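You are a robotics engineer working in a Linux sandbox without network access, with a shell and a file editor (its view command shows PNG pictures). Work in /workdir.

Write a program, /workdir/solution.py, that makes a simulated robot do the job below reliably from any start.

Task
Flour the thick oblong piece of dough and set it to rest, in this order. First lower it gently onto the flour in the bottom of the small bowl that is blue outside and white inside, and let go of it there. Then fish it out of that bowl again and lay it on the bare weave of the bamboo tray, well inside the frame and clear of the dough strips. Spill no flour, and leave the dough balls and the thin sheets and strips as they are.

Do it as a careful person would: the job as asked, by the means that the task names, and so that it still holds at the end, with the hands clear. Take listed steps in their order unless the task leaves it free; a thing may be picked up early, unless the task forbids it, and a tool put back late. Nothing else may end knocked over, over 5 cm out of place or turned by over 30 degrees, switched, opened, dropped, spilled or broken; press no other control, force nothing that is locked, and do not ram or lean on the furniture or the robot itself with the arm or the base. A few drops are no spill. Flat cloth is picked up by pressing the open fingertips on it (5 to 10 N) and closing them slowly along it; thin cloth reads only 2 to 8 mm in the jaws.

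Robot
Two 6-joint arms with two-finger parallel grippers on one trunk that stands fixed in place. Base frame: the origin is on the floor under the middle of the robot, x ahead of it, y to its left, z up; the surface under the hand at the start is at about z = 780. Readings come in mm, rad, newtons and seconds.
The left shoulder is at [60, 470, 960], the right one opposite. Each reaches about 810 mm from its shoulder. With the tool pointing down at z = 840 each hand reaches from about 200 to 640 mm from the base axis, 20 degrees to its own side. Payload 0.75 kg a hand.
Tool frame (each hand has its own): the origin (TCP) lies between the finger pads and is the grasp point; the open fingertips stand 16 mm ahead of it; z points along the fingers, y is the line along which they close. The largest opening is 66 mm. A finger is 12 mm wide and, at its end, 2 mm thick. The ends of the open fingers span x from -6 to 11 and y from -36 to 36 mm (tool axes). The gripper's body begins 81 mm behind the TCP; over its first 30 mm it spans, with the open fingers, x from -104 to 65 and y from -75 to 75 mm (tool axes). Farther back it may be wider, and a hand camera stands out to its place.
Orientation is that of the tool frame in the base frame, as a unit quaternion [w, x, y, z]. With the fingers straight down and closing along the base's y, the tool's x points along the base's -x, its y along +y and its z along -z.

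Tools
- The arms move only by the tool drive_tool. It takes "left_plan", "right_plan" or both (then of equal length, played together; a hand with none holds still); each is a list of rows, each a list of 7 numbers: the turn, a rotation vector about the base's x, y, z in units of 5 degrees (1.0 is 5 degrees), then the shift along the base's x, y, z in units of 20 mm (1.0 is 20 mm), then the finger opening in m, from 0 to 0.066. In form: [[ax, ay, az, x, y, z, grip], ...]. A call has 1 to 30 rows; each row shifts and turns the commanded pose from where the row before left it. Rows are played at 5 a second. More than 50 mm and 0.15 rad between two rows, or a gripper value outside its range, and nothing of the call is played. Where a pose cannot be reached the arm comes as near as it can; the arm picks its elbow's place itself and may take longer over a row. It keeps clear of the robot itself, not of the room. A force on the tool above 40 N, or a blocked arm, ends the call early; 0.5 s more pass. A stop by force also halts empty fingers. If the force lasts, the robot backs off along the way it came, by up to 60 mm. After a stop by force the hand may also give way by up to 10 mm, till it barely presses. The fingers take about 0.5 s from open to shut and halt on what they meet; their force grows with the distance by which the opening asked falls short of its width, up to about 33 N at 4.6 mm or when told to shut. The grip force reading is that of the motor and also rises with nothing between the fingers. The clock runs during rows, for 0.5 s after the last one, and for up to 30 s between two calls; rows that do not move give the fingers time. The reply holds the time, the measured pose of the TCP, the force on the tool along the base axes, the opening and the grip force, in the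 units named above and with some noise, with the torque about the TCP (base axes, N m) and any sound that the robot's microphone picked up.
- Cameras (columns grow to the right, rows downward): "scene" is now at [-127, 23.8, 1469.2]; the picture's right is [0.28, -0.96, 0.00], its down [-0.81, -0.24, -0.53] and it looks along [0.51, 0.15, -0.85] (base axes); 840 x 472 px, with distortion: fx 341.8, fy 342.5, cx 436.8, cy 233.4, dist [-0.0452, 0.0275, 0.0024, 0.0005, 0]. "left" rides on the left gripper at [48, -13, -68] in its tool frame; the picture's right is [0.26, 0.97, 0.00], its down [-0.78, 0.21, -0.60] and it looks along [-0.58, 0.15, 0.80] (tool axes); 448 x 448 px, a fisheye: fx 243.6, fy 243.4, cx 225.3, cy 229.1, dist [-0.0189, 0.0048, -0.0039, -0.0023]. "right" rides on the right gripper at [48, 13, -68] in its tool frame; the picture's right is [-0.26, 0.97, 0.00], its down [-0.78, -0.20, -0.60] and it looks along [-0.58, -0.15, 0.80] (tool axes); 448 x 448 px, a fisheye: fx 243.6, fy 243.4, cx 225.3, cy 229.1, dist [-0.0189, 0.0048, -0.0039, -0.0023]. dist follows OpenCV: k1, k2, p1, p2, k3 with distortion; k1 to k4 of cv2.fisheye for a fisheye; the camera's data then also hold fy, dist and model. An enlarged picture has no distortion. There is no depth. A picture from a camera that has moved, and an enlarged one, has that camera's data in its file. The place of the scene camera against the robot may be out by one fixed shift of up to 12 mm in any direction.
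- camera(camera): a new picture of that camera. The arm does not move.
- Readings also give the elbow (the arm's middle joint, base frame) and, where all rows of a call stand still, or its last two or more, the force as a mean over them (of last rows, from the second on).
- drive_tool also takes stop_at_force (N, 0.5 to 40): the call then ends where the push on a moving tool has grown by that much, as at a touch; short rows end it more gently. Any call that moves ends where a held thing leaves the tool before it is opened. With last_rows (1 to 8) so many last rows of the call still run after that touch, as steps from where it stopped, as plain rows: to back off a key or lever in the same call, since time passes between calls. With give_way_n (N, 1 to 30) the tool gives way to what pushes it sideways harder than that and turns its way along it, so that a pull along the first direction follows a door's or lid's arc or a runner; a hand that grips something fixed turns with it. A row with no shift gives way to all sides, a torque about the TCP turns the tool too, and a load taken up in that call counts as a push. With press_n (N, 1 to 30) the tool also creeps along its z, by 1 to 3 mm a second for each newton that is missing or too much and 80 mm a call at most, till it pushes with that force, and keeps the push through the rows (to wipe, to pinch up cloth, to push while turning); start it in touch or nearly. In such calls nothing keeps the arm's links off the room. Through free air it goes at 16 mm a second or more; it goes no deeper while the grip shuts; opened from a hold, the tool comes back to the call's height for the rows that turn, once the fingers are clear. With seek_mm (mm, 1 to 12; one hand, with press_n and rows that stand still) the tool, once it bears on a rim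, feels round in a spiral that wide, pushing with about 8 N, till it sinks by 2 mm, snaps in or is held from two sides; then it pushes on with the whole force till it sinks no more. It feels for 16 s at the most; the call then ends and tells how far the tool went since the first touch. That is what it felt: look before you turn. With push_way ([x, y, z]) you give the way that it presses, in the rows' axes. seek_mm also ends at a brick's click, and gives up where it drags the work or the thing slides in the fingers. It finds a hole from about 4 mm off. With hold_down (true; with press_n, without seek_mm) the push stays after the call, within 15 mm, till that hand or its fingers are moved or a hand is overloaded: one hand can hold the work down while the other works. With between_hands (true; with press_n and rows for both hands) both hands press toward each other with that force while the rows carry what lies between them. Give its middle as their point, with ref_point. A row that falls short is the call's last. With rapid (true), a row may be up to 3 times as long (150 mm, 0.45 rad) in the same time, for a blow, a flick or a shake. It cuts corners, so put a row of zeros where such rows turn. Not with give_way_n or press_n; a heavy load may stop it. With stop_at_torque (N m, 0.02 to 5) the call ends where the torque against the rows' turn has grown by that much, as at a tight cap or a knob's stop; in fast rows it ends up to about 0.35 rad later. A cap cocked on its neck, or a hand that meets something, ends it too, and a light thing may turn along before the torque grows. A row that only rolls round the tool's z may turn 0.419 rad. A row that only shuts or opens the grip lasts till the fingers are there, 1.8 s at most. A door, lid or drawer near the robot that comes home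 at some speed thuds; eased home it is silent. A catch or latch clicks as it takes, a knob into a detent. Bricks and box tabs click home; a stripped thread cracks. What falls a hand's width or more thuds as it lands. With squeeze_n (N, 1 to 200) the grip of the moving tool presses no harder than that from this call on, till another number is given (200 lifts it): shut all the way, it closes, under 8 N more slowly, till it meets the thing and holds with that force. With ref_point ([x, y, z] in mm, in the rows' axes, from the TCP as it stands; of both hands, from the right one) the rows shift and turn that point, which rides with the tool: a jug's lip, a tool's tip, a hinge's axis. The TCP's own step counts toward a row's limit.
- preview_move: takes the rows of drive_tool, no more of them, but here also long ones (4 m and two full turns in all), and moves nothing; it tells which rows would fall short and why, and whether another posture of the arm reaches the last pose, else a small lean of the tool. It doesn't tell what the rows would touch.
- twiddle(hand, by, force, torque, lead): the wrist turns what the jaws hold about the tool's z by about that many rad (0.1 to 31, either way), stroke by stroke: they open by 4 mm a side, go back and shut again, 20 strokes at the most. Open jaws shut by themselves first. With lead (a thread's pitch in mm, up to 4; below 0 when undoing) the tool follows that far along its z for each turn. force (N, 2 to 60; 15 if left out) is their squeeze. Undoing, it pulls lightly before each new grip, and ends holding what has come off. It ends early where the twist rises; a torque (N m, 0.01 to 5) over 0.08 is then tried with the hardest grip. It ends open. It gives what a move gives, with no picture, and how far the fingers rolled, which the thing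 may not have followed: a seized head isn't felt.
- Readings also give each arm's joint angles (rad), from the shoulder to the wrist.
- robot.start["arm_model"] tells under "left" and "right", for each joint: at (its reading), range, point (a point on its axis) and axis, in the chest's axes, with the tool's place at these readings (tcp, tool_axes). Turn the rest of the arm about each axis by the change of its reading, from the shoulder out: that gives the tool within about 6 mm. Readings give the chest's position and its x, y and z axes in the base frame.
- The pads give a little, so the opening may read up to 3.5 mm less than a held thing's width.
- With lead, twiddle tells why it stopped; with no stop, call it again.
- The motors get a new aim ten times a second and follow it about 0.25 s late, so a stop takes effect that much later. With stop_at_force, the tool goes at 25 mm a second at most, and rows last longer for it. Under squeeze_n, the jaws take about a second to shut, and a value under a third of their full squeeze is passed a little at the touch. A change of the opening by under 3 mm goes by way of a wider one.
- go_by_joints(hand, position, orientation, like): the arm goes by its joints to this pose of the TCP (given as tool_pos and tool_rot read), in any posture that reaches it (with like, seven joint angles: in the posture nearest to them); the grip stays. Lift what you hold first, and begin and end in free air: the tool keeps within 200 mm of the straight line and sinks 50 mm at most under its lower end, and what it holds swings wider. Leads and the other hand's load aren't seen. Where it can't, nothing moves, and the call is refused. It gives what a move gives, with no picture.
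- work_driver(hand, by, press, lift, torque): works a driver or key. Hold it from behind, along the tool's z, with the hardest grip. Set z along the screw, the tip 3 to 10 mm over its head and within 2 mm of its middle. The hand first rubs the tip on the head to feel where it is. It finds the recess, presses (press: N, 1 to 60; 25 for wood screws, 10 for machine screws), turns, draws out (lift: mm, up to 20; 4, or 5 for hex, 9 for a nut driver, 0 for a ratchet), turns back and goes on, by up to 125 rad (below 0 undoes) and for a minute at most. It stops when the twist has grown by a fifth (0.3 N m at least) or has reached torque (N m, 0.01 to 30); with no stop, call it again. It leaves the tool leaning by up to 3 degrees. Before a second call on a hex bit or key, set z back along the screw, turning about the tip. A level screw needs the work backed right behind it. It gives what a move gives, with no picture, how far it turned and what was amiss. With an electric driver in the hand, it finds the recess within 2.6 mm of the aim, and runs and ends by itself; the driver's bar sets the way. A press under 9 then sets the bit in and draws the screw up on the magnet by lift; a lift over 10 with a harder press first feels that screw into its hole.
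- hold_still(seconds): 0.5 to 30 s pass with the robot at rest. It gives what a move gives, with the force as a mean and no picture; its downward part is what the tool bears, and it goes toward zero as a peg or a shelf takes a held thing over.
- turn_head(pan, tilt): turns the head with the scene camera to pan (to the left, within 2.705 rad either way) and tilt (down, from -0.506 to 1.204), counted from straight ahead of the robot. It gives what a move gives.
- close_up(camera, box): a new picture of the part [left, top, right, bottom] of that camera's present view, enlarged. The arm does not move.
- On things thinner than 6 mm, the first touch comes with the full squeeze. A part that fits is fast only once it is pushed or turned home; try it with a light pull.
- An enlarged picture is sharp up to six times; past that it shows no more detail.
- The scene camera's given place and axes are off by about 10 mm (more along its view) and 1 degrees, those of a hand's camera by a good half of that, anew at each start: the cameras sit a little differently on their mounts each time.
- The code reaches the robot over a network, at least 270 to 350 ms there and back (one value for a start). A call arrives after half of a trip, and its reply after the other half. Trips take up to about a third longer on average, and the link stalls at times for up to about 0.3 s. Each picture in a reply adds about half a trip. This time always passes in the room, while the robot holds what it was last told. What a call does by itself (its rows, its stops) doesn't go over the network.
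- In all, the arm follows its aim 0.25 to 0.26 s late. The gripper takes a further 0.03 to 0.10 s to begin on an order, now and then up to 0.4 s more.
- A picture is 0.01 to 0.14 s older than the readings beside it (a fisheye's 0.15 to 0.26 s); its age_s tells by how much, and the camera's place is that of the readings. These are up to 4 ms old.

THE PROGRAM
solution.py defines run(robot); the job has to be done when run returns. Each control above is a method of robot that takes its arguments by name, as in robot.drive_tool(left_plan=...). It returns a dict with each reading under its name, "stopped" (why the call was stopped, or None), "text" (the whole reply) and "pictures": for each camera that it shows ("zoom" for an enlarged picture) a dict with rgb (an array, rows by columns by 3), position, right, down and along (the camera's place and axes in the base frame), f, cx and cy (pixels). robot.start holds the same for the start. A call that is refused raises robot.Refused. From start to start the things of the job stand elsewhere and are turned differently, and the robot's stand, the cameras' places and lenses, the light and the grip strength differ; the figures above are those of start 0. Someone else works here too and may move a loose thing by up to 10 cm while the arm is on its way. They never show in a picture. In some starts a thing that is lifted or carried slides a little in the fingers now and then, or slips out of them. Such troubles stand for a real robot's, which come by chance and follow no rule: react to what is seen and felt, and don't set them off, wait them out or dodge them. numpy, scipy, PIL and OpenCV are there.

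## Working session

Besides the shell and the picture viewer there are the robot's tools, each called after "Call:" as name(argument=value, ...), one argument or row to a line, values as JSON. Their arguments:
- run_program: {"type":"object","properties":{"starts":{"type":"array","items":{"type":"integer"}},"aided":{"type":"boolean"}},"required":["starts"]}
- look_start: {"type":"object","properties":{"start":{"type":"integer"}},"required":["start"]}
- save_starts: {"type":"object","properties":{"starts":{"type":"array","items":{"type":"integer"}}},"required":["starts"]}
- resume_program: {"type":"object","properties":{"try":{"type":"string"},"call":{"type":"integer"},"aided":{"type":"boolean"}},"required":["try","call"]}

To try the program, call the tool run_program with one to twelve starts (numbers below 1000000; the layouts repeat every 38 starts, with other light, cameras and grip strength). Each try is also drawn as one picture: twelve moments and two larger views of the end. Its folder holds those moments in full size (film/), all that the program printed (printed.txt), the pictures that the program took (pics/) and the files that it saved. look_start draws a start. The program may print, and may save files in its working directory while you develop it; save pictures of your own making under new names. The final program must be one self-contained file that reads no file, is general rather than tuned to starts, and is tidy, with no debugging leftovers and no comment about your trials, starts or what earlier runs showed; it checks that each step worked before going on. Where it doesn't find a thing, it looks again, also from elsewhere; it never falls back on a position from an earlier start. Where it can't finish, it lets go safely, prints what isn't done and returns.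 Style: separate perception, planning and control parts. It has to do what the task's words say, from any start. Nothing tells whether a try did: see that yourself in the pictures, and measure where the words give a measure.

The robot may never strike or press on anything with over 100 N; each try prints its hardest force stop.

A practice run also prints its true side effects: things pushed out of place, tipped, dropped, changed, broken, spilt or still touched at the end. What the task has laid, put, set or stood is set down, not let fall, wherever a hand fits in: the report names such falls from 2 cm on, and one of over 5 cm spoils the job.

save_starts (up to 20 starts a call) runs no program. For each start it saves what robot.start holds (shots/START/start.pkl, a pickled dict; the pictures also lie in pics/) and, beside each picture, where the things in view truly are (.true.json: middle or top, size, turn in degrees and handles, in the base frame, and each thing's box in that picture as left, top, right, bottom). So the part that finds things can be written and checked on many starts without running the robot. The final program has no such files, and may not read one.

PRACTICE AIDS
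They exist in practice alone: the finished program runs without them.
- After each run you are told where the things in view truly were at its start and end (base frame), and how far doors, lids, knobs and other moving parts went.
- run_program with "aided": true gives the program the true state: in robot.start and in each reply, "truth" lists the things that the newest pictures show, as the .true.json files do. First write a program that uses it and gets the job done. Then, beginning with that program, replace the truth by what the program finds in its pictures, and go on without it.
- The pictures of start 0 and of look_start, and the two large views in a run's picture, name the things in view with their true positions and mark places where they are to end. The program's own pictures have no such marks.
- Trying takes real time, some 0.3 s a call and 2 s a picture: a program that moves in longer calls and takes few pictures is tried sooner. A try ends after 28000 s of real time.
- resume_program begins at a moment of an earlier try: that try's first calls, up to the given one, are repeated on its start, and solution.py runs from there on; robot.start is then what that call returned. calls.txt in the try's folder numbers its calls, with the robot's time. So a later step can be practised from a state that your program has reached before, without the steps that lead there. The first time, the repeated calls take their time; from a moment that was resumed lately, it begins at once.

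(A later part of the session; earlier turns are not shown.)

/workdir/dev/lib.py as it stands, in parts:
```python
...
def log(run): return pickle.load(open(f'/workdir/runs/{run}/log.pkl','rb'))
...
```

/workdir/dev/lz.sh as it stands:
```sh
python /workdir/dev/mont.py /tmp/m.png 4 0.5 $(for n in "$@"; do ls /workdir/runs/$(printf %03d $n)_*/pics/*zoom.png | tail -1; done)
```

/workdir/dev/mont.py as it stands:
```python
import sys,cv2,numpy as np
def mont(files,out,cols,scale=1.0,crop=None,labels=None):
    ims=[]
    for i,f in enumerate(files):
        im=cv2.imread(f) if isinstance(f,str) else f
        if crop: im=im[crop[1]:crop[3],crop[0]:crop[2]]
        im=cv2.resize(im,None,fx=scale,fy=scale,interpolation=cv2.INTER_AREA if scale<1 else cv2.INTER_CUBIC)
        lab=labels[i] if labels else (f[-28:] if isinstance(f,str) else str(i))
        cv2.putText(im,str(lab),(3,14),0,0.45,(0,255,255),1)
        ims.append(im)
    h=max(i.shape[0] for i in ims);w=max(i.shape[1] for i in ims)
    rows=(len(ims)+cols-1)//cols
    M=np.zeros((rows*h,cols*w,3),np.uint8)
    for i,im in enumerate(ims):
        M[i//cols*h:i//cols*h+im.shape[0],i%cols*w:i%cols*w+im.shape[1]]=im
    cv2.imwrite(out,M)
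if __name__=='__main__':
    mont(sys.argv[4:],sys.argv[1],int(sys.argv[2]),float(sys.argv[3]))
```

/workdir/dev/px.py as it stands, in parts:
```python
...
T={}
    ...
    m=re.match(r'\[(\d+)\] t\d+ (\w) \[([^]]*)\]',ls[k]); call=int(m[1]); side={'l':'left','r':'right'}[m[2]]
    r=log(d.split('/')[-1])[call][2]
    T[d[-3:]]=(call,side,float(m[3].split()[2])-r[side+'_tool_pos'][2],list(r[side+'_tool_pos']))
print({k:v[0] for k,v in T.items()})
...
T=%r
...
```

View /tmp/m.png

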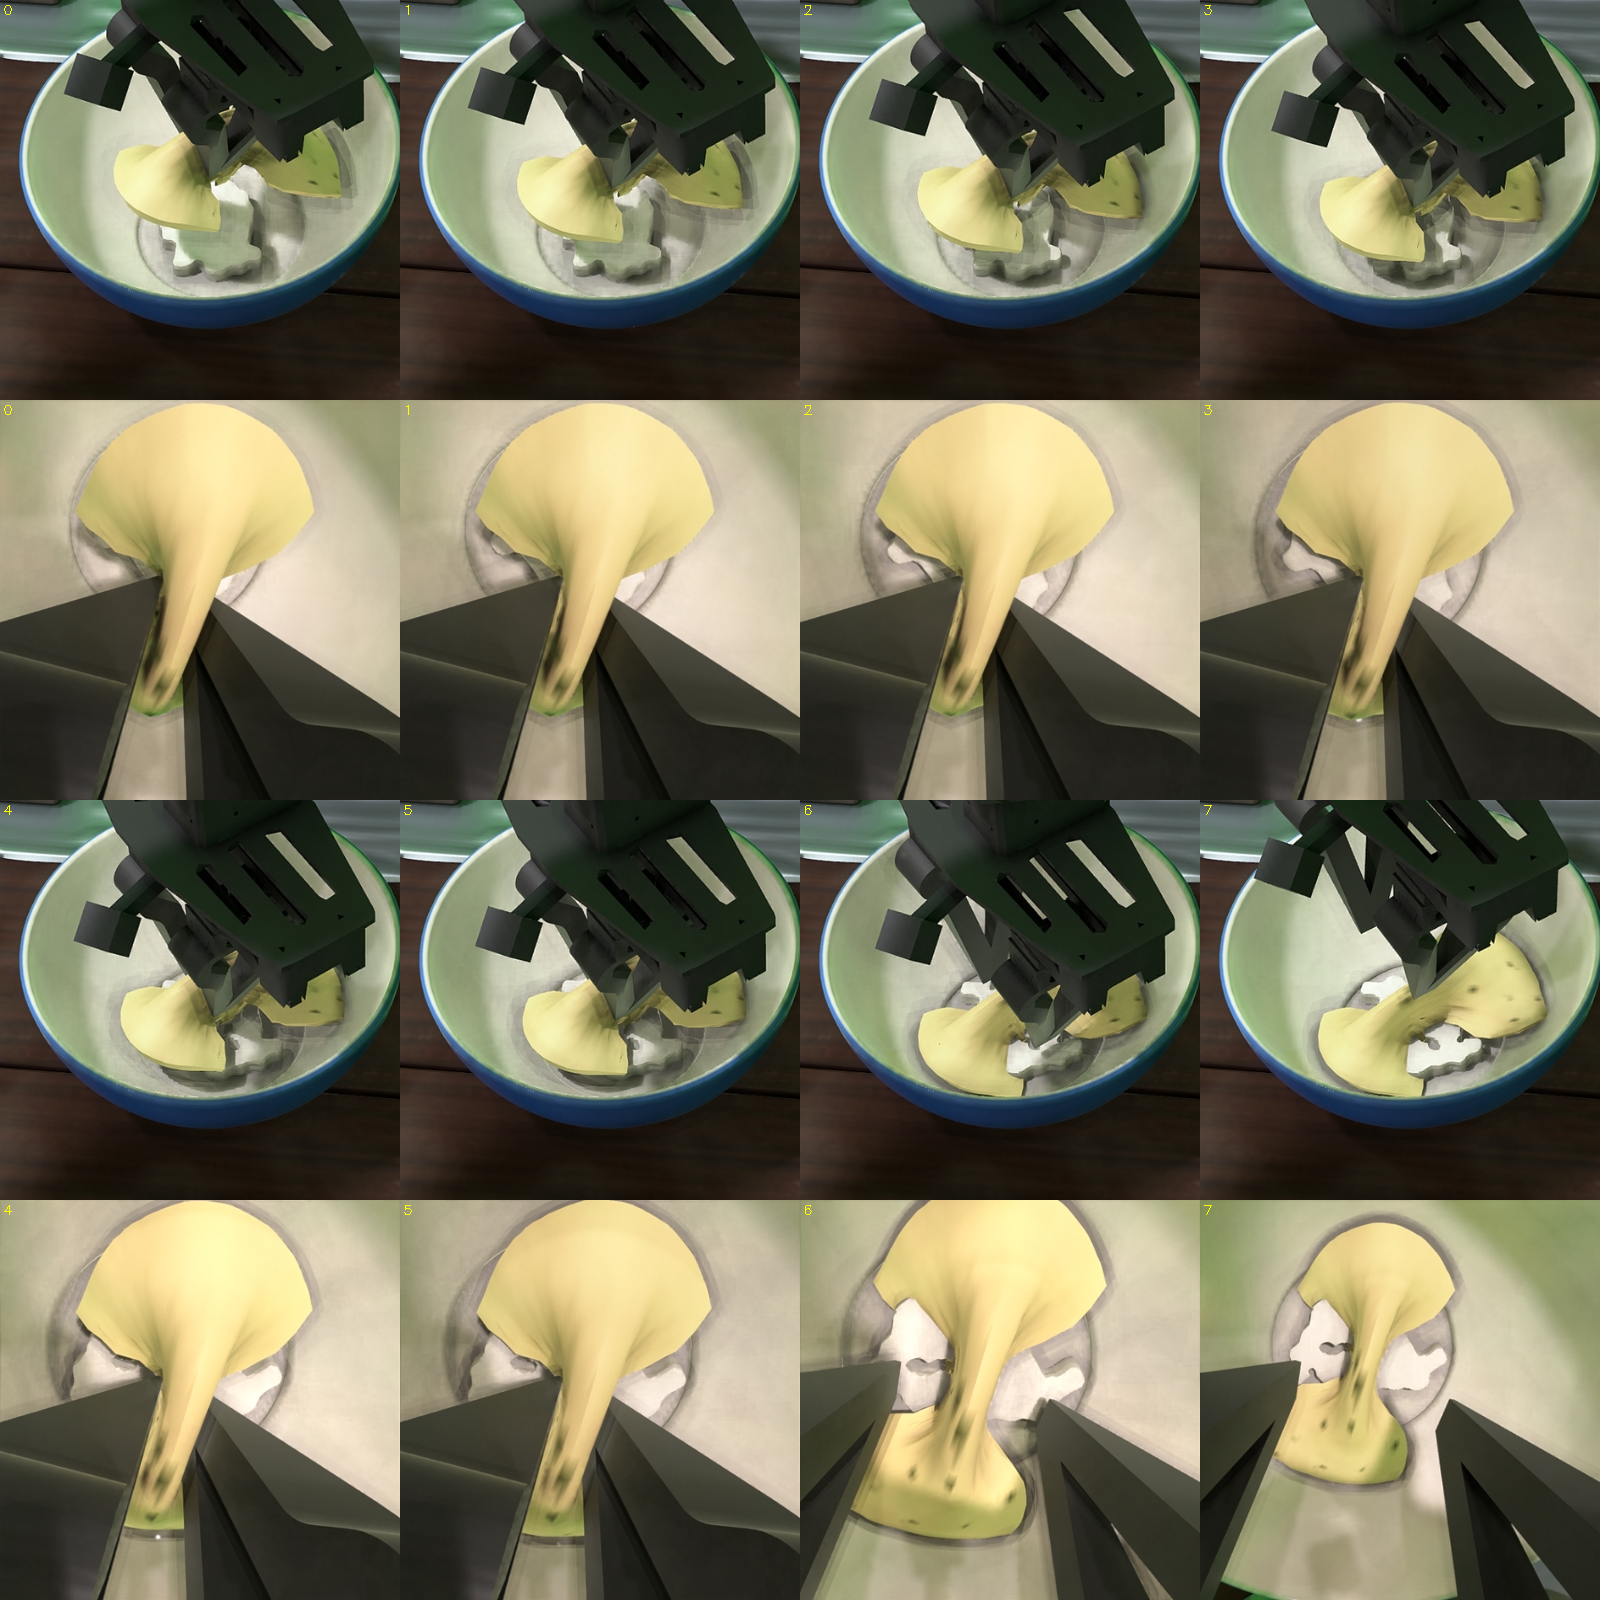

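```bash
cd /workdir/dev; for f in x1 x2 x3 x4 x5 x6 x7 x8 x9 x10 x11 x12 x13; do echo "== $f"; grep -v '^\s*$' $f.py | cut -c1-190 | head -9; done | head -120; ls ../runs | head -60 | tr '\n' ' '
```

```text
== x1
def main(x):
    print(x.r['truth'])
    d=np.array(x.truth('flattened dough piece')['centre']); b=np.array(x.truth('cereal bowl')['centre'])
    r=x.call('turn_head',pan=0.1,tilt=0.85); print(r['text'])
    r=x.go('left',[300,600,1050],DOWN); print(r['text'])
    R=RZ(86.5)@DOWN
    x.go('right',[d[0],d[1],950],R)
    x.go('right',[d[0],d[1],950],R,hold=3)
    x.zoom([d[0],d[1],1000],130)
== x2
def main(x):
    d=np.array(x.truth('flattened dough piece')['centre']); b=np.array(x.truth('cereal bowl')['centre'])
    x.call('turn_head',pan=-0.3,tilt=0.85)
    x.go('left',[300,600,1050],DOWN)
    x.call('camera',camera='scene')
    R=RZ(90)@DOWN
    x.go('right',[d[0],d[1],900],R)
    x.zoom(d,60); x.zoom(b,80)
    x.call('camera',camera='right')
== x3
SQ=5.0;G=0.028
def main(x):
    d=np.array([427,-265,784.]);R=RZ(90)@DOWN
    x.cmd['right']=(np.array([427,-265,785.]),R)
    x.call('camera',camera='scene')
    x.go('right',[d[0],d[1],797],R)
    x.go('right',[d[0],d[1],797],R,g=G,squeeze_n=SQ); x.dough()
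    x.call('hold_still',seconds=1); x.show('right'); x.dough()
    x.call('camera',camera='right')
== x4
def main(x):
    np.set_printoptions(precision=1)
    K={h:Kin(x.r,h) for h in('left','right')}
    goal={'left':(np.array([350,100,900.]),RZ(90)@DOWN),'right':(np.array([427,-265,900.]),RZ(-90)@DOWN)}
    qc={}
    for h in ('right','left'):
        p,R=goal[h]; q=Rot.from_matrix(R).as_quat()
        r=x.call('go_by_joints',hand=h,position=p.tolist(),orientation=[q[3],*q[:3]],like=x.r[h+'_joint angles']); x.cmd[h]=goal[h]; x.show(h)
        qc[h]=K[h].ik(p,R,np.array(x.r[h+'_joint angles'])[K[h].use])
== x5
def lean_for(a,xy):
    D=np.linalg.norm(xy[:2]-a.kin.shoulder[:2]); return np.arcsin(max(0,D-594)/216)
def main(x):
    np.set_printoptions(precision=1)
    d=np.array(x.truth('flattened dough piece')['centre']); b=np.array(x.truth('cereal bowl')['centre']); t=np.array(x.truth('bamboo tray')['centre'])
    L=Arm0(x,'left');Rr=Arm0(x,'right')
    x.call('turn_head',pan=0.1,tilt=0.85)
    L.go([300,600,1050],tool_axes(np.pi)); Rr.go([300,-520,1060],tool_axes(np.pi/2))
    x.call('camera',camera='scene')
== x6
def main(x):
    x.call('turn_head',pan=-0.4,tilt=0.6)
    x.go('left',[300,600,1050],DOWN)
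    c=x.call('camera',camera='scene')['pictures']['scene']['position']
    P=np.array([380,-250,1080.]); los=(P-c)/np.linalg.norm(P-c)
    side=np.cross(UP,los); side/=np.linalg.norm(side); dn=np.cross(side,los); dn*=-np.sign(dn[2])
    z=(side*0.8+dn*0.6)
    for k in range(4):
        w=np.cross(z,los)
== x7
def main(x):
    def d(rows,**k):
        r=x.call('drive_tool',right_plan=[[0,0,0,a/20,b/20,c/20,g/1000] for a,b,c,g in rows],**k); print(r['right_tool_pos'],r['right_force'],r['right_finger_gap'],r['right_finger_force'])
    def pic(z): x.call('camera',camera='right'); x.zoom([465,-200,z],55); x.dough()
    x.call('camera',camera='scene')
    G=0
    d([(0,0,0,float(g)) for g in np.linspace(62,30,9)]); d([(0,0,0,0)],squeeze_n=SQ); d([(0,0,0,0)]*3); pic(795)
    d([(0,0,4,G)]); d([(0,0,4,G)]); d([(0,0,4,G)]);
    d([(0,0,8,G)]*6); pic(830)
== x8
def main(x):
    def d(rows,**k):
        r=x.call('drive_tool',right_plan=[[0,0,0,a/20,b/20,c/20,g/1000] for a,b,c,g in rows],**k); print(r['right_tool_pos'],r['right_force'],r['right_finger_gap'],r['right_finger_force']); 
    def pic(z): x.call('camera',camera='right'); x.zoom([420,-255,z],60); x.dough()
    x.call('camera',camera='scene')
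    d([(0,0,6,66)]); d([(0,0,0,G0)]*2); d([(0,0,-4,G0)]*2)
    for i in range(NS): d([(0,0,-2,G0)])
    pic(790)
    for k in range(3):
== x9
def _run(robot):
    link=Link(robot)
    pk={c:link.call('camera',camera=c)['pictures'][c] for c in(SIDE,'scene')}
    link.readings=dict(robot.start,pictures=pk,arm_model=AM)
    a=Arm(link,SIDE); a.error=HandError(a.shoulder,ERR); a.camera.error=np.array(MNT); a.asked_gap=2.5; a.holding=True
    P,R=a.pose; u,v=View(pk['scene']).project(np.array([*BW,795.]))
    def zoom(): link.call('close_up',camera='scene',box=[int(u-32),int(v-32),int(u+32),int(v+32)])
    def show():
        a.move(at_height(P,830),R,7.); a.move(at_height(P,880),R,12.); a.move(at_height(P+(0,-130 if SIDE=='right' else 130,0),885),R); zoom()
== x10
def _run(robot):
    link=Link(robot)
    pk={c:link.call('camera',camera=c)['pictures'][c] for c in('right','left','scene')}
    link.readings=dict(robot.start,pictures=pk,arm_model=AM)
    B=np.array(BW)
    a=Arm(link,'left'); a.error=HandError(a.shoulder,ERR); a.camera.error=np.array(MNT); a.asked_gap=2.5; a.holding=True
    b=Arm(link,'right')
    P,R=a.pose; u,v=View(pk['scene']).project(np.array([*BW,795.]))
    def zoom(s=40): link.call('close_up',camera='scene',box=[int(u-s*1.77),int(v-s),int(u+s*1.77),int(v+s)])
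== x11
def _run(robot):
    link=Link(robot)
    pk={c:link.call('camera',camera=c)['pictures'][c] for c in('right','left','scene')}
    link.readings=dict(robot.start,pictures=pk,arm_model=AM)
    B=np.array(BW)
    a=Arm(link,'left'); a.error=HandError(a.shoulder,ERR); a.camera.error=np.array(MNT); a.asked_gap=2.5; a.holding=True
    b=Arm(link,'right')
    P,R=a.pose; u,v=View(pk['scene']).project(np.array([*BW,795.]))
    def zoom(s=40): link.call('close_up',camera='scene',box=[int(u-s*1.77),int(v-s),int(u+s*1.77),int(v+s)])
== x12
def setup(robot,gap,holding):
    global link,a,zoom,show,down,R0
    link=Link(robot)
    pk={c:link.call('camera',camera=c)['pictures'][c] for c in(SIDE,'scene')}
    link.readings=dict(robot.start,pictures=pk,arm_model=AM)
    a=Arm(link,SIDE); a.error=HandError(a.shoulder,ERR); a.camera.error=np.array(MNT); a.asked_gap=gap; a.holding=holding
    def zoom(P=None,k=1):
        u,v=View(pk['scene']).project(np.array([*BW,797.]) if P is None else P)
        link.call('close_up',camera='scene',box=[int(u-44*k),int(v-25*k),int(u+44*k),int(v+25*k)])
003_start19 004_start2 005_start2 006_start2 007_start2 008_start2 009_start2 009_start9 010_start0 010_start14 010_start19 010_start2 010_start28 010_start8 011_start14 012_start2 012_start28 012_start8 013_start2 013_start28 013_start8 014_start8 015_start8 016_start14 016_start2 016_start8 017_start2 018_start2 019_start0 019_start1 019_start19 019_start3 019_start5 019_start8 020_start19 020_start3 020_start4 020_start5 020_start6 020_start7 021_start19 021_start3 021_start4 021_start5 021_start6 021_start7 022_start7 023_start7 024_start7 025_start7 026_start3 027_start7 028_start3 029_start3 030_start10 030_start11 030_start24 030_start3 030_start6 030_start7 
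```

```bash
cd /workdir; cat dev/x8.py | tail -8; for r in $(grep -l "G0" runs/0[012]*/solution.py); do d=$(dirname $r); echo == $d; grep "G0 *=" $r | head -2; grep -v '^\s*$' $d/printed.txt | cut -c1-170 | head -24; done
```

```text
        d([(0,0,0,float(g)) for g in np.arange(g-3,12,-3)],squeeze_n=25)
    d([(0,0,0,2.5)]*2,squeeze_n=SQ); pic(795)
    G=2.5
    d([(0,0,4,G)]*3);
    d([(0,0,8,G)]*6); pic(830)
    d([(-20,20,0,G)]*3+[(20,-20,0,G)]*3); x.call('hold_still',seconds=8); d([(0,0,0,G)])
    d([(0,0,-10,G)]*4+[(0,0,-5,G)]*3); d([(0,0,0,g) for g in(10,15,20,25,32,40)],squeeze_n=200); d([(0,0,12,40)]*6); pic(790)
    print('\n'*3000)
== runs/017_start2
G0=32;NS=6;SQ=3
1 camera t None stopped  ['scene']
2 drive_tool t 40.0 stopped  []
[420.7, -262.8, 807.1] [-1.1, -0.2, -1.9] 66.1 0.0
3 drive_tool t 41.4 stopped  []
[420.6, -262.9, 807.1] [-0.6, 1.6, -2.2] 32.0 0.2
4 drive_tool t 42.7 stopped  []
[422.6, -262.4, 806.1] [0.6, 1.7, 5.1] 32.0 0.0
5 drive_tool t 43.7 stopped  []
[423.1, -262.4, 804.5] [2.5, 2.5, 6.3] 32.0 0.1
6 drive_tool t 44.8 stopped  []
[423.4, -262.6, 803.3] [2.9, 1.6, 6.5] 32.0 0.1
7 drive_tool t 45.8 stopped  []
[423.8, -262.2, 801.9] [0.9, 1.3, 8.6] 32.0 0.0
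8 drive_tool t 46.8 stopped  []
[424.5, -262.1, 801.0] [1.9, 0.8, 9.9] 32.0 0.2
9 drive_tool t 47.9 stopped  []
[424.8, -262.0, 799.9] [-1.9, -0.6, 11.9] 32.0 0.1
10 drive_tool t 48.9 stopped  []
[425.5, -261.4, 799.0] [0.6, 0.0, 14.2] 32.0 0.0
11 camera t None stopped  ['right']
12 close_up t None stopped  ['zoom']
    dough [427.0, -264.0, 784.0] 790.0 [[450, -229, 788], [401, -231, 783], [402, -300, 783], [446, -302, 788]]
13 drive_tool t 52.3 stopped stopped in row 6 (right hand): the held thing left the tool; the comma []
[426.2, -261.4, 798.5] [-1.7, -0.5, 1.5] 17.1 0.0
== runs/018_start2
G0=32;NS=6;SQ=3
1 camera t None stopped  ['scene']
2 drive_tool t 40.0 stopped  []
[420.6, -262.8, 807.1] [-1.3, -0.4, -1.9] 66.1 0.0
3 drive_tool t 41.6 stopped  []
[420.6, -262.9, 807.1] [-1.0, 1.5, -2.3] 32.0 0.2
4 drive_tool t 42.9 stopped  []
[422.5, -262.2, 806.1] [0.7, 2.0, 5.2] 32.0 0.0
5 drive_tool t 43.9 stopped  []
[422.9, -262.2, 804.9] [4.5, 3.4, 6.2] 32.0 0.1
6 drive_tool t 45.0 stopped  []
[423.1, -262.5, 803.5] [2.8, 1.5, 6.4] 32.0 0.1
7 drive_tool t 46.0 stopped  []
[423.8, -262.2, 801.9] [1.8, 2.3, 8.9] 32.0 0.0
8 drive_tool t 47.0 stopped  []
[424.5, -262.2, 800.9] [1.6, 0.6, 10.0] 32.0 0.2
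9 drive_tool t 48.1 stopped  []
[424.8, -262.0, 799.9] [-1.7, -0.6, 12.0] 32.0 0.1
10 drive_tool t 49.1 stopped  []
[425.4, -261.5, 798.9] [0.6, 0.0, 14.2] 32.0 0.0
11 camera t None stopped  ['right']
12 close_up t None stopped  ['zoom']
    dough [427.0, -264.0, 784.0] 790.0 [[450, -229, 788], [401, -231, 783], [402, -300, 783], [446, -303, 788]]
13 drive_tool t 52.4 stopped  []
[426.2, -261.5, 798.4] [-0.8, -0.5, 11.7] 13.5 2.6
```

```bash
cd /workdir; grep -v '^\s*$' runs/018_start2/printed.txt | cut -c1-170 | tail -n +25; python dev/mont.py /tmp/m.png 4 0.55 $(ls runs/018_start2/pics/*zoom.png runs/018_start2/pics/*right.png)
```

```text
14 drive_tool t 53.6 stopped  []
[426.1, -261.4, 798.2] [2.2, 2.4, 10.9] 12.5 1.6
15 camera t None stopped  ['right']
16 close_up t None stopped  ['zoom']
    dough [428.0, -265.0, 784.0] 794.0 [[451, -228, 788], [406, -226, 783], [402, -302, 783], [448, -303, 788]]
17 drive_tool t 56.1 stopped  []
[421.9, -263.5, 798.1] [-1.1, -0.4, -0.8] 10.0 2.2
18 drive_tool t 58.3 stopped stopped in row 6 (right hand): the held thing left the tool; the comma []
[418.5, -264.6, 834.7] [1.4, 0.9, 4.8] 3.7 4.5
19 camera t None stopped  ['right']
20 close_up t None stopped  ['zoom']
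    dough [421.0, -269.0, 813.0] 836.0 [[444, -304, 806], [445, -234, 811], [397, -232, 808], [396, -305, 804]]
21 drive_tool t 61.4 stopped  []
[411.5, -264.6, 829.4] [-12.5, -6.4, -0.5] 3.7 4.6
22 hold_still t 70.2 stopped  []
23 drive_tool t 71.2 stopped  []
[413.9, -264.3, 830.4] [-5.3, -2.6, 0.4] 3.7 4.3
24 drive_tool t 73.5 stopped  []
[422.1, -260.4, 797.2] [-6.0, -1.7, 29.9] 3.8 6.2
25 drive_tool t 76.7 stopped  []
[423.5, -259.2, 796.6] [-3.6, -1.0, 31.2] 37.5 0.0
26 drive_tool t 78.8 stopped  []
[411.4, -266.5, 833.5] [-3.3, -1.7, -9.2] 39.6 0.1
27 camera t None stopped  ['right']
28 close_up t None stopped  ['zoom']
    dough [422.0, -269.0, 784.0] 795.0 [[447, -230, 788], [402, -227, 783], [393, -306, 782], [442, -312, 788]]
```

View /tmp/m.png

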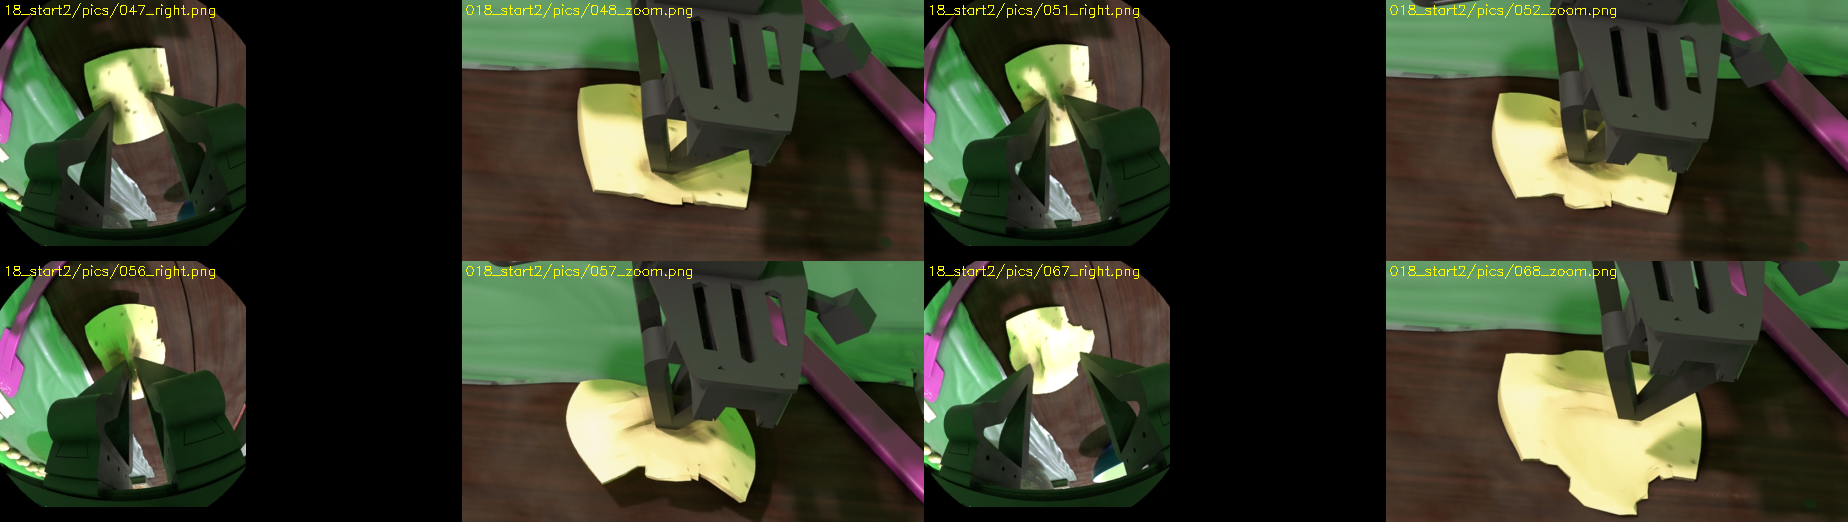

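```bash
cd /workdir/dev; python px.py 075 'sink(812);pic(0);ramp(g,17.1);j([13.5],200);j([9.9],200);j([6.3],200);j([6.3]);pic(0);out_(6.3)'
```

```text
{'218': 82, '223': 106, '228': 104, '234': 106, '236': 110, '242': 74, '247': 65, '252': 107, '253': 111, '261': 106, '265': 110}
```

Call:
resume_program(
  try="075_start223",
  call=106,
  aided=true,
)

```text
start 223: the program ran to its end; ended at 226 s after 16 calls; force stops 0; side effects: dough piece is still touched; picture: runs/086_start223/film.png
truly, at the start (base frame, mm): flattened dough piece middle [427.0, -215.0, 784.0]; cereal bowl middle [364.0, 120.0, 814.0], turned -69.0 degrees; bamboo tray middle [730.0, 422.0, 796.0], turned -90.0 degrees; floury dough bowl middle [608.0, 58.0, 827.0], turned -90.0 degrees; dough lump middle [616.0, 74.0, 827.0]; purple spatula middle [522.0, -296.0, 784.0], turned -151.0 degrees
truly, at the end (base frame, mm): flattened dough piece middle [366.0, 286.0, 872.0]; cereal bowl middle [364.0, 120.0, 814.0], turned -68.0 degrees; bamboo tray middle [730.0, 422.0, 796.0], turned -90.0 degrees; pasta machine crank middle [503.0, -495.0, 871.0], turned to -0.0 degrees (shut 0.0, open 360.0); left wide noodle roller middle [563.0, -600.0, 887.0], turned to 0.0 degrees (shut 0.0, open 360.0); right wide noodle roller middle [562.0, -617.0, 887.0], turned to 0.0 degrees (shut 0.0, open 360.0); plain roller middle [566.0, -548.0, 880.0], turned to -0.0 degrees (shut 0.0, open 360.0); left fine noodle roller middle [561.0, -635.0, 887.0], turned to 0.0 degrees (shut 0.0, open 360.0); right fine noodle roller middle [560.0, -652.0, 887.0], turned to 0.0 degrees (shut 0.0, open 360.0); dough lump middle [616.0, 74.0, 827.0]; floury dough bowl middle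 [608.0, 58.0, 827.0], turned -90.0 degrees; thickness dial middle [668.0, -536.0, 880.0], turned to 45.0 degrees (shut 0.0, open 270.0)
truly, parts that move: pasta machine crank turns from 0 (shut) to 360 (open) degrees: -0 at the start, -0 to -0 on the way, -0 at the end; left wide noodle roller turns from 0 (shut) to 360 (open) degrees: 0 at the start, 0 to 0 on the way, 0 at the end; right wide noodle roller turns from 0 (shut) to 360 (open) degrees: 0 at the start, 0 to 0 on the way, 0 at the end; plain roller turns from 0 (shut) to 360 (open) degrees: -0 at the start, -0 to -0 on the way, -0 at the end; left fine noodle roller turns from 0 (shut) to 360 (open) degrees: 0 at the start, 0 to 0 on the way, 0 at the end; right fine noodle roller turns from 0 (shut) to 360 (open) degrees: 0 at the start, 0 to 0 on the way, 0 at the end; thickness dial turns from 0 (shut) to 270 (open) degrees: 45 at the start, 45 to 45 on the way, 45 at the end
z811 [[368.0, 116.0, 803.0], [[410.0, 106.0, 807.0], [358.0, 158.0, 798.0], [330.0, 140.0, 798.0], [377.0, 72.0, 805.0]], 821.0] | z809 17.0/0.1 | z809 13.2/0.2 | z809 10.2/0.5 | z809 5.8/1.0 | z808 5.8/1.0 | z808 [[367.0, 115.0, 802.0], [[409.0, 107.0, 806.0], [349.0, 156.0, 801.0], [327.0, 131.0, 795.0], [374.0, 70.0, 805.0]], 823.0] | z833 5.8/0.7 | z872 5.8/1.2 | z884 5.8/1.9 | z885 5.8/1.9
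```

Call:
resume_program(
  try="075_start247",
  call=65,
  aided=true,
)

```text
start 247: the program ran to its end; ended at 139 s after 16 calls; force stops 0; side effects: none; picture: runs/087_start247/film.png
truly, at the start (base frame, mm): flattened dough piece middle [477.0, -265.0, 784.0]; cereal bowl middle [436.0, -109.0, 814.0], turned -1.0 degrees; bamboo tray middle [780.0, 372.0, 796.0], turned -90.0 degrees; purple spatula middle [572.0, -346.0, 784.0], turned -151.0 degrees
truly, at the end (base frame, mm): flattened dough piece middle [435.0, -111.0, 799.0]; cereal bowl middle [436.0, -109.0, 814.0], turned -1.0 degrees; bamboo tray middle [780.0, 372.0, 796.0], turned -90.0 degrees; purple spatula middle [572.0, -346.0, 784.0], turned -151.0 degrees; pasta machine crank middle [553.0, -545.0, 871.0], turned to -0.0 degrees (shut 0.0, open 360.0); dough sheet middle [726.0, -335.0, 782.0]; plain roller middle [616.0, -598.0, 880.0], turned to -0.0 degrees (shut 0.0, open 360.0); floury dough bowl middle [658.0, 8.0, 827.0], turned -90.0 degrees; dough sheet middle [790.0, -336.0, 782.0]; dough lump middle [666.0, 24.0, 827.0]; left wide noodle roller middle [613.0, -650.0, 887.0], turned to 0.0 degrees (shut 0.0, open 360.0); right wide noodle roller middle [612.0, -667.0, 887.0], turned to 0.0 degrees (shut 0.0, open 360.0); dough sheet middle [854.0, -326.0, 782.0]
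truly, parts that move: pasta machine crank turns from 0 (shut) to 360 (open) degrees: -0 at the start, -0 to -0 on the way, -0 at the end; plain roller turns from 0 (shut) to 360 (open) degrees: -0 at the start, -0 to -0 on the way, -0 at the end; right wide noodle roller turns from 0 (shut) to 360 (open) degrees: 0 at the start, 0 to 0 on the way, 0 at the end; right fine noodle roller turns from 0 (shut) to 360 (open) degrees: 0 at the start, 0 to 0 on the way, 0 at the end; thickness dial turns from 0 (shut) to 270 (open) degrees: 45 at the start, 45 to 45 on the way, 45 at the end; left wide noodle roller turns from 0 (shut) to 360 (open) degrees: 0 at the start, 0 to 0 on the way, 0 at the end
z812 [[437.0, -108.0, 800.0], [[478.0, -101.0, 802.0], [439.0, -67.0, 799.0], [397.0, -115.0, 795.0], [428.0, -149.0, 800.0]], 814.0] | z810 17.1/0.0 | z809 13.9/0.0 | z809 9.8/0.5 | z809 6.3/1.4 | z809 6.6/0.3 | z809 [[437.0, -108.0, 799.0], [[478.0, -100.0, 803.0], [440.0, -66.0, 800.0], [395.0, -115.0, 797.0], [427.0, -149.0, 801.0]], 816.0] | z830 6.6/0.0 | z871 6.6/0.0 | z883 6.6/0.0 | z884 6.6/0.0
```

Call:
resume_program(
  try="075_start228",
  call=104,
  aided=true,
)

```text
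start 228: the program ran to its end; ended at 233 s after 16 calls; force stops 0; side effects: dough piece is still touched; picture: runs/088_start228/film.png
truly, at the start (base frame, mm): flattened dough piece middle [427.0, -165.0, 784.0]; cereal bowl middle [283.0, 183.0, 814.0], turned -112.0 degrees; bamboo tray middle [730.0, 472.0, 796.0], turned -90.0 degrees; floury dough bowl middle [608.0, 108.0, 827.0], turned -90.0 degrees; dough lump middle [616.0, 124.0, 827.0]; purple spatula middle [522.0, -246.0, 784.0], turned -151.0 degrees
truly, at the end (base frame, mm): flattened dough piece middle [274.0, 347.0, 879.0]; cereal bowl middle [283.0, 183.0, 814.0], turned -112.0 degrees; bamboo tray middle [730.0, 472.0, 796.0], turned -90.0 degrees; pasta machine crank middle [503.0, -445.0, 871.0], turned to -0.0 degrees (shut 0.0, open 360.0); left fine noodle roller middle [561.0, -585.0, 887.0], turned to 0.0 degrees (shut 0.0, open 360.0); right wide noodle roller middle [562.0, -567.0, 887.0], turned to 0.0 degrees (shut 0.0, open 360.0); right fine noodle roller middle [560.0, -602.0, 887.0], turned to 0.0 degrees (shut 0.0, open 360.0); left wide noodle roller middle [563.0, -550.0, 887.0], turned to 0.0 degrees (shut 0.0, open 360.0); plain roller middle [566.0, -498.0, 880.0], turned to -0.0 degrees (shut 0.0, open 360.0); dough lump middle [616.0, 124.0, 827.0]; thickness dial middle [668.0, -486.0, 880.0], turned to 45.0 degrees (shut 0.0, open 270.0); floury dough bowl middle [608.0, 108.0, 827.0], turned -90.0 degrees
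truly, parts that move: pasta machine crank turns from 0 (shut) to 360 (open) degrees: -0 at the start, -0 to -0 on the way, -0 at the end; right wide noodle roller turns from 0 (shut) to 360 (open) degrees: 0 at the start, 0 to 0 on the way, 0 at the end; left fine noodle roller turns from 0 (shut) to 360 (open) degrees: 0 at the start, 0 to 0 on the way, 0 at the end; left wide noodle roller turns from 0 (shut) to 360 (open) degrees: 0 at the start, 0 to 0 on the way, 0 at the end; right fine noodle roller turns from 0 (shut) to 360 (open) degrees: 0 at the start, 0 to 0 on the way, 0 at the end; plain roller turns from 0 (shut) to 360 (open) degrees: -0 at the start, -0 to -0 on the way, -0 at the end; thickness dial turns from 0 (shut) to 270 (open) degrees: 45 at the start, 45 to 45 on the way, 45 at the end
z812 [[280.0, 184.0, 803.0], [[319.0, 171.0, 797.0], [275.0, 226.0, 803.0], [241.0, 195.0, 799.0], [285.0, 140.0, 798.0]], 821.0] | z810 17.2/0.2 | z809 14.0/0.1 | z809 10.2/0.1 | z808 5.8/0.8 | z808 5.9/1.0 | z808 [[276.0, 181.0, 802.0], [[316.0, 172.0, 794.0], [267.0, 223.0, 801.0], [235.0, 192.0, 804.0], [285.0, 137.0, 802.0]], 825.0] | z840 6.4/0.5 | z879 6.4/0.9 | z890 6.4/0.9 | z889 6.4/1.1
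```

Call:
resume_program(
  try="075_start236",
  call=110,
  aided=true,
)

```text
start 236: the program ran to its end; ended at 237 s after 16 calls; force stops 0; side effects: dough piece is still touched; picture: runs/089_start236/film.png
truly, at the start (base frame, mm): flattened dough piece middle [477.0, -215.0, 784.0]; cereal bowl middle [326.0, 125.0, 814.0], turned -133.0 degrees; bamboo tray middle [780.0, 423.0, 796.0], turned -90.0 degrees
truly, at the end (base frame, mm): flattened dough piece middle [326.0, 305.0, 877.0]; cereal bowl middle [326.0, 125.0, 814.0], turned -133.0 degrees; bamboo tray middle [780.0, 423.0, 796.0], turned -90.0 degrees; pasta machine crank middle [553.0, -495.0, 871.0], turned to -0.0 degrees (shut 0.0, open 360.0); left wide noodle roller middle [613.0, -599.0, 887.0], turned to 0.0 degrees (shut 0.0, open 360.0); right wide noodle roller middle [612.0, -616.0, 887.0], turned to 0.0 degrees (shut 0.0, open 360.0); left fine noodle roller middle [611.0, -635.0, 887.0], turned to 0.0 degrees (shut 0.0, open 360.0); plain roller middle [616.0, -548.0, 880.0], turned to -0.0 degrees (shut 0.0, open 360.0); right fine noodle roller middle [610.0, -652.0, 887.0], turned to 0.0 degrees (shut 0.0, open 360.0); dough lump middle [666.0, 74.0, 827.0]; floury dough bowl middle [658.0, 58.0, 827.0], turned -90.0 degrees
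truly, parts that move: pasta machine crank turns from 0 (shut) to 360 (open) degrees: -0 at the start, -0 to -0 on the way, -0 at the end; left wide noodle roller turns from 0 (shut) to 360 (open) degrees: 0 at the start, 0 to 0 on the way, 0 at the end; right wide noodle roller turns from 0 (shut) to 360 (open) degrees: 0 at the start, 0 to 0 on the way, 0 at the end; left fine noodle roller turns from 0 (shut) to 360 (open) degrees: 0 at the start, 0 to 0 on the way, 0 at the end; plain roller turns from 0 (shut) to 360 (open) degrees: -0 at the start, -0 to -0 on the way, -0 at the end; right fine noodle roller turns from 0 (shut) to 360 (open) degrees: 0 at the start, 0 to 0 on the way, 0 at the end
z810 [[328.0, 130.0, 801.0], [[362.0, 152.0, 804.0], [320.0, 171.0, 802.0], [291.0, 115.0, 794.0], [335.0, 90.0, 795.0]], 818.0] | z808 17.4/0.2 | z808 14.2/0.5 | z808 9.7/0.2 | z808 6.3/1.4 | z808 6.3/1.4 | z808 [[326.0, 133.0, 800.0], [[364.0, 150.0, 807.0], [321.0, 173.0, 803.0], [287.0, 121.0, 797.0], [326.0, 90.0, 795.0]], 820.0] | z837 6.3/1.5 | z876 6.3/1.3 | z888 6.3/0.8 | z887 6.0/1.1
```

```bash
cd /workdir/dev; bash lz.sh 86 87 88 89
```

```text
(no output)
```

View /tmp/m.png

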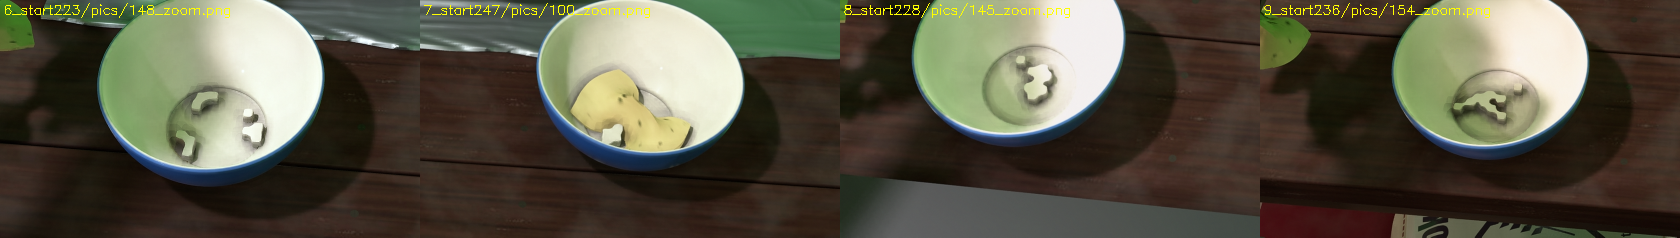

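```bash
cd /workdir/dev; python - <<'E'
s=open('px.py').read()
s=s.replace("""    r=log(d.split('/')[-1])[call][2]
    T[d[-3:]]=(call,side,float(m[3].split()[2])-r[side+'_tool_pos'][2],list(r[side+'_tool_pos']))""","""    L=log(d.split('/')[-1]); r=L[call][2]; off=float(m[3].split()[2])-r[side+'_tool_pos'][2]
    if sys.argv[3:]==['let']: call=int(re.match(r'\\[(\\d+)',[l for l in ls if 'let_go [38' in l][0])[1]); r=L[call][2]
    T[d[-3:]]=(call,side,off,list(r[side+'_tool_pos']))""")
open('px.py','w').write(s)
E
python px.py 075 'j([g]*3);pic(0);ramp(g,17.1);j([13.5],200);j([9.9],200);j([6.3],200);j([6.3]);pic(0);out_(6.3)' let
```

```text
{'218': 53, '223': 92, '228': 90, '234': 92, '236': 96, '242': 50, '247': 53, '252': 93, '253': 97, '261': 92, '265': 96}
```

Call:
resume_program(
  try="075_start223",
  call=92,
  aided=true,
)

```text
start 223: the program ran to its end; ended at 201 s after 15 calls; force stops 0; side effects: dough piece is still touched; picture: runs/090_start223/film.png
truly, at the start (base frame, mm): flattened dough piece middle [427.0, -215.0, 784.0]; cereal bowl middle [364.0, 120.0, 814.0], turned -69.0 degrees; bamboo tray middle [730.0, 422.0, 796.0], turned -90.0 degrees; floury dough bowl middle [608.0, 58.0, 827.0], turned -90.0 degrees; dough lump middle [616.0, 74.0, 827.0]; purple spatula middle [522.0, -296.0, 784.0], turned -151.0 degrees
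truly, at the end (base frame, mm): flattened dough piece middle [368.0, 287.0, 873.0]; cereal bowl middle [364.0, 120.0, 814.0], turned -69.0 degrees; bamboo tray middle [730.0, 422.0, 796.0], turned -90.0 degrees; pasta machine crank middle [503.0, -495.0, 871.0], turned to -0.0 degrees (shut 0.0, open 360.0); left wide noodle roller middle [563.0, -600.0, 887.0], turned to 0.0 degrees (shut 0.0, open 360.0); right wide noodle roller middle [562.0, -617.0, 887.0], turned to 0.0 degrees (shut 0.0, open 360.0); plain roller middle [566.0, -548.0, 880.0], turned to -0.0 degrees (shut 0.0, open 360.0); left fine noodle roller middle [561.0, -635.0, 887.0], turned to 0.0 degrees (shut 0.0, open 360.0); right fine noodle roller middle [560.0, -652.0, 887.0], turned to 0.0 degrees (shut 0.0, open 360.0); dough lump middle [616.0, 74.0, 827.0]; floury dough bowl middle [608.0, 58.0, 827.0], turned -90.0 degrees; thickness dial middle [668.0, -536.0, 880.0], turned to 45.0 degrees (shut 0.0, open 270.0)
truly, parts that move: pasta machine crank turns from 0 (shut) to 360 (open) degrees: -0 at the start, -0 to -0 on the way, -0 at the end; left wide noodle roller turns from 0 (shut) to 360 (open) degrees: 0 at the start, 0 to 0 on the way, 0 at the end; right wide noodle roller turns from 0 (shut) to 360 (open) degrees: 0 at the start, 0 to 0 on the way, 0 at the end; plain roller turns from 0 (shut) to 360 (open) degrees: -0 at the start, -0 to -0 on the way, -0 at the end; left fine noodle roller turns from 0 (shut) to 360 (open) degrees: 0 at the start, 0 to 0 on the way, 0 at the end; right fine noodle roller turns from 0 (shut) to 360 (open) degrees: 0 at the start, 0 to 0 on the way, 0 at the end; thickness dial turns from 0 (shut) to 270 (open) degrees: 45 at the start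, 45 to 45 on the way, 45 at the end
z801 38.3/0.0 | z801 [[369.0, 116.0, 803.0], [[410.0, 106.0, 807.0], [358.0, 158.0, 798.0], [330.0, 140.0, 798.0], [377.0, 72.0, 805.0]], 821.0] | z801 17.3/0.0 | z800 13.3/0.1 | z800 10.0/0.0 | z800 6.8/0.7 | z800 6.8/0.7 | z800 [[369.0, 117.0, 803.0], [[410.0, 107.0, 807.0], [358.0, 158.0, 797.0], [330.0, 141.0, 799.0], [377.0, 72.0, 805.0]], 822.0] | z824 6.8/1.1 | z864 6.8/0.7 | z875 6.8/1.1 | z875 6.8/1.0
```

Call:
resume_program(
  try="075_start228",
  call=90,
  aided=true,
)

```text
start 228: the program ran to its end; ended at 202 s after 15 calls; force stops 0; side effects: dough piece is still touched; picture: runs/091_start228/film.png
truly, at the start (base frame, mm): flattened dough piece middle [427.0, -165.0, 784.0]; cereal bowl middle [283.0, 183.0, 814.0], turned -112.0 degrees; bamboo tray middle [730.0, 472.0, 796.0], turned -90.0 degrees; floury dough bowl middle [608.0, 108.0, 827.0], turned -90.0 degrees; dough lump middle [616.0, 124.0, 827.0]; purple spatula middle [522.0, -246.0, 784.0], turned -151.0 degrees
truly, at the end (base frame, mm): flattened dough piece middle [274.0, 350.0, 880.0]; cereal bowl middle [283.0, 183.0, 814.0], turned -112.0 degrees; bamboo tray middle [730.0, 472.0, 796.0], turned -90.0 degrees; pasta machine crank middle [503.0, -445.0, 871.0], turned to -0.0 degrees (shut 0.0, open 360.0); left fine noodle roller middle [561.0, -585.0, 887.0], turned to 0.0 degrees (shut 0.0, open 360.0); right wide noodle roller middle [562.0, -567.0, 887.0], turned to 0.0 degrees (shut 0.0, open 360.0); right fine noodle roller middle [560.0, -602.0, 887.0], turned to 0.0 degrees (shut 0.0, open 360.0); left wide noodle roller middle [563.0, -550.0, 887.0], turned to 0.0 degrees (shut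 0.0, open 360.0); plain roller middle [566.0, -498.0, 880.0], turned to -0.0 degrees (shut 0.0, open 360.0); dough lump middle [616.0, 124.0, 827.0]; floury dough bowl middle [608.0, 108.0, 827.0], turned -90.0 degrees; thickness dial middle [668.0, -486.0, 880.0], turned to 45.0 degrees (shut 0.0, open 270.0)
truly, parts that move: pasta machine crank turns from 0 (shut) to 360 (open) degrees: -0 at the start, -0 to -0 on the way, -0 at the end; right wide noodle roller turns from 0 (shut) to 360 (open) degrees: 0 at the start, 0 to 0 on the way, 0 at the end; left fine noodle roller turns from 0 (shut) to 360 (open) degrees: 0 at the start, 0 to 0 on the way, 0 at the end; left wide noodle roller turns from 0 (shut) to 360 (open) degrees: 0 at the start, 0 to 0 on the way, 0 at the end; right fine noodle roller turns from 0 (shut) to 360 (open) degrees: 0 at the start, 0 to 0 on the way, 0 at the end; plain roller turns from 0 (shut) to 360 (open) degrees: -0 at the start, -0 to -0 on the way, -0 at the end; thickness dial turns from 0 (shut) to 270 (open) degrees: 45 at the start, 45 to 45 on the way, 45 at the end
z804 38.4/0.1 | z804 [[280.0, 184.0, 803.0], [[319.0, 171.0, 797.0], [275.0, 226.0, 803.0], [241.0, 195.0, 799.0], [285.0, 140.0, 798.0]], 821.0] | z804 17.3/0.1 | z804 13.3/0.1 | z804 10.4/0.1 | z804 5.6/3.0 | z804 5.5/3.5 | z804 [[279.0, 183.0, 803.0], [[318.0, 172.0, 797.0], [271.0, 226.0, 801.0], [240.0, 195.0, 800.0], [284.0, 139.0, 799.0]], 824.0] | z831 5.5/2.8 | z872 5.6/3.4 | z883 5.6/2.7 | z883 5.6/2.8
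```

Call:
resume_program(
  try="075_start236",
  call=96,
  aided=true,
)

```text
start 236: the program ran to its end; ended at 208 s after 15 calls; force stops 0; side effects: dough piece is still touched; picture: runs/092_start236/film.png
truly, at the start (base frame, mm): flattened dough piece middle [477.0, -215.0, 784.0]; cereal bowl middle [326.0, 125.0, 814.0], turned -133.0 degrees; bamboo tray middle [780.0, 423.0, 796.0], turned -90.0 degrees
truly, at the end (base frame, mm): flattened dough piece middle [326.0, -38.0, 880.0]; cereal bowl middle [326.0, 125.0, 814.0], turned -133.0 degrees; bamboo tray middle [780.0, 423.0, 796.0], turned -90.0 degrees; floury dough bowl middle [658.0, 58.0, 827.0], turned -90.0 degrees; dough lump middle [666.0, 74.0, 827.0]; purple spatula middle [572.0, -296.0, 784.0], turned -151.0 degrees
truly, parts that move: pasta machine crank turns from 0 (shut) to 360 (open) degrees: -0 at the start, -0 to -0 on the way, -0 at the end; right wide noodle roller turns from 0 (shut) to 360 (open) degrees: 0 at the start, 0 to 0 on the way, 0 at the end; plain roller turns from 0 (shut) to 360 (open) degrees: -0 at the start, -0 to -0 on the way, -0 at the end; right fine noodle roller turns from 0 (shut) to 360 (open) degrees: 0 at the start, 0 to 0 on the way, 0 at the end; thickness dial turns from 0 (shut) to 270 (open) degrees: 45 at the start, 45 to 45 on the way, 45 at the end
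z802 37.8/0.0 | z802 [[327.0, 130.0, 801.0], [[362.0, 152.0, 804.0], [320.0, 171.0, 802.0], [291.0, 115.0, 794.0], [335.0, 90.0, 795.0]], 818.0] | z803 16.8/0.1 | z803 14.0/1.2 | z804 9.3/1.4 | z804 6.4/3.6 | z804 6.2/3.6! | z804 [[327.0, 131.0, 801.0], [[360.0, 156.0, 803.0], [320.0, 172.0, 803.0], [294.0, 110.0, 795.0], [336.0, 91.0, 794.0]], 821.0] | z827 6.2/2.8 | z872 6.1/3.0 | z885 6.1/1.9 | z885 6.1/2.7
```

Call:
resume_program(
  try="075_start253",
  call=97,
  aided=true,
)

```text
start 253: the program ran to its end; ended at 211 s after 15 calls; force stops 0; side effects: dough piece is still touched; picture: runs/093_start253/film.png
truly, at the start (base frame, mm): flattened dough piece middle [427.0, -215.0, 784.0]; cereal bowl middle [347.0, 143.0, 814.0], turned -83.0 degrees; bamboo tray middle [683.0, 469.0, 796.0], turned -89.0 degrees; floury dough bowl middle [608.0, 58.0, 827.0], turned -90.0 degrees; dough lump middle [616.0, 74.0, 827.0]; purple spatula middle [522.0, -296.0, 784.0], turned -151.0 degrees
truly, at the end (base frame, mm): flattened dough piece middle [345.0, 315.0, 881.0]; cereal bowl middle [347.0, 143.0, 814.0], turned -83.0 degrees; bamboo tray middle [683.0, 469.0, 796.0], turned -89.0 degrees; pasta machine crank middle [503.0, -495.0, 871.0], turned to -0.0 degrees (shut 0.0, open 360.0); left wide noodle roller middle [563.0, -600.0, 887.0], turned to 0.0 degrees (shut 0.0, open 360.0); right wide noodle roller middle [562.0, -617.0, 887.0], turned to 0.0 degrees (shut 0.0, open 360.0); left fine noodle roller middle [561.0, -635.0, 887.0], turned to 0.0 degrees (shut 0.0, open 360.0); plain roller middle [566.0, -548.0, 880.0], turned to -0.0 degrees (shut 0.0, open 360.0); right fine noodle roller middle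 [560.0, -652.0, 887.0], turned to 0.0 degrees (shut 0.0, open 360.0); dough lump middle [616.0, 74.0, 827.0]; floury dough bowl middle [608.0, 58.0, 827.0], turned -90.0 degrees; thickness dial middle [668.0, -536.0, 880.0], turned to 45.0 degrees (shut 0.0, open 270.0)
truly, parts that move: pasta machine crank turns from 0 (shut) to 360 (open) degrees: -0 at the start, -0 to -0 on the way, -0 at the end; plain roller turns from 0 (shut) to 360 (open) degrees: -0 at the start, -0 to -0 on the way, -0 at the end; left wide noodle roller turns from 0 (shut) to 360 (open) degrees: 0 at the start, 0 to 0 on the way, 0 at the end; right wide noodle roller turns from 0 (shut) to 360 (open) degrees: 0 at the start, 0 to 0 on the way, 0 at the end; right fine noodle roller turns from 0 (shut) to 360 (open) degrees: 0 at the start, 0 to 0 on the way, 0 at the end; thickness dial turns from 0 (shut) to 270 (open) degrees: 45 at the start, 45 to 45 on the way, 45 at the end; left fine noodle roller turns from 0 (shut) to 360 (open) degrees: 0 at the start, 0 to 0 on the way, 0 at the end
z801 38.1/0.0 | z801 [[348.0, 144.0, 802.0], [[388.0, 132.0, 801.0], [343.0, 185.0, 801.0], [308.0, 152.0, 798.0], [353.0, 102.0, 797.0]], 819.0] | z800 16.6/0.1 | z800 13.6/0.5 | z799 9.4/1.6 | z799 5.8/1.2 | z799 5.8/1.4 | z799 [[348.0, 144.0, 802.0], [[388.0, 133.0, 801.0], [343.0, 185.0, 802.0], [308.0, 152.0, 798.0], [353.0, 102.0, 797.0]], 823.0] | z828 5.8/1.3 | z867 5.8/1.4 | z880 5.8/1.9 | z880 5.8/1.4
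```

```bash
cd /workdir/dev; bash lz.sh 90 91 92 93
```

```text
(no output)
```

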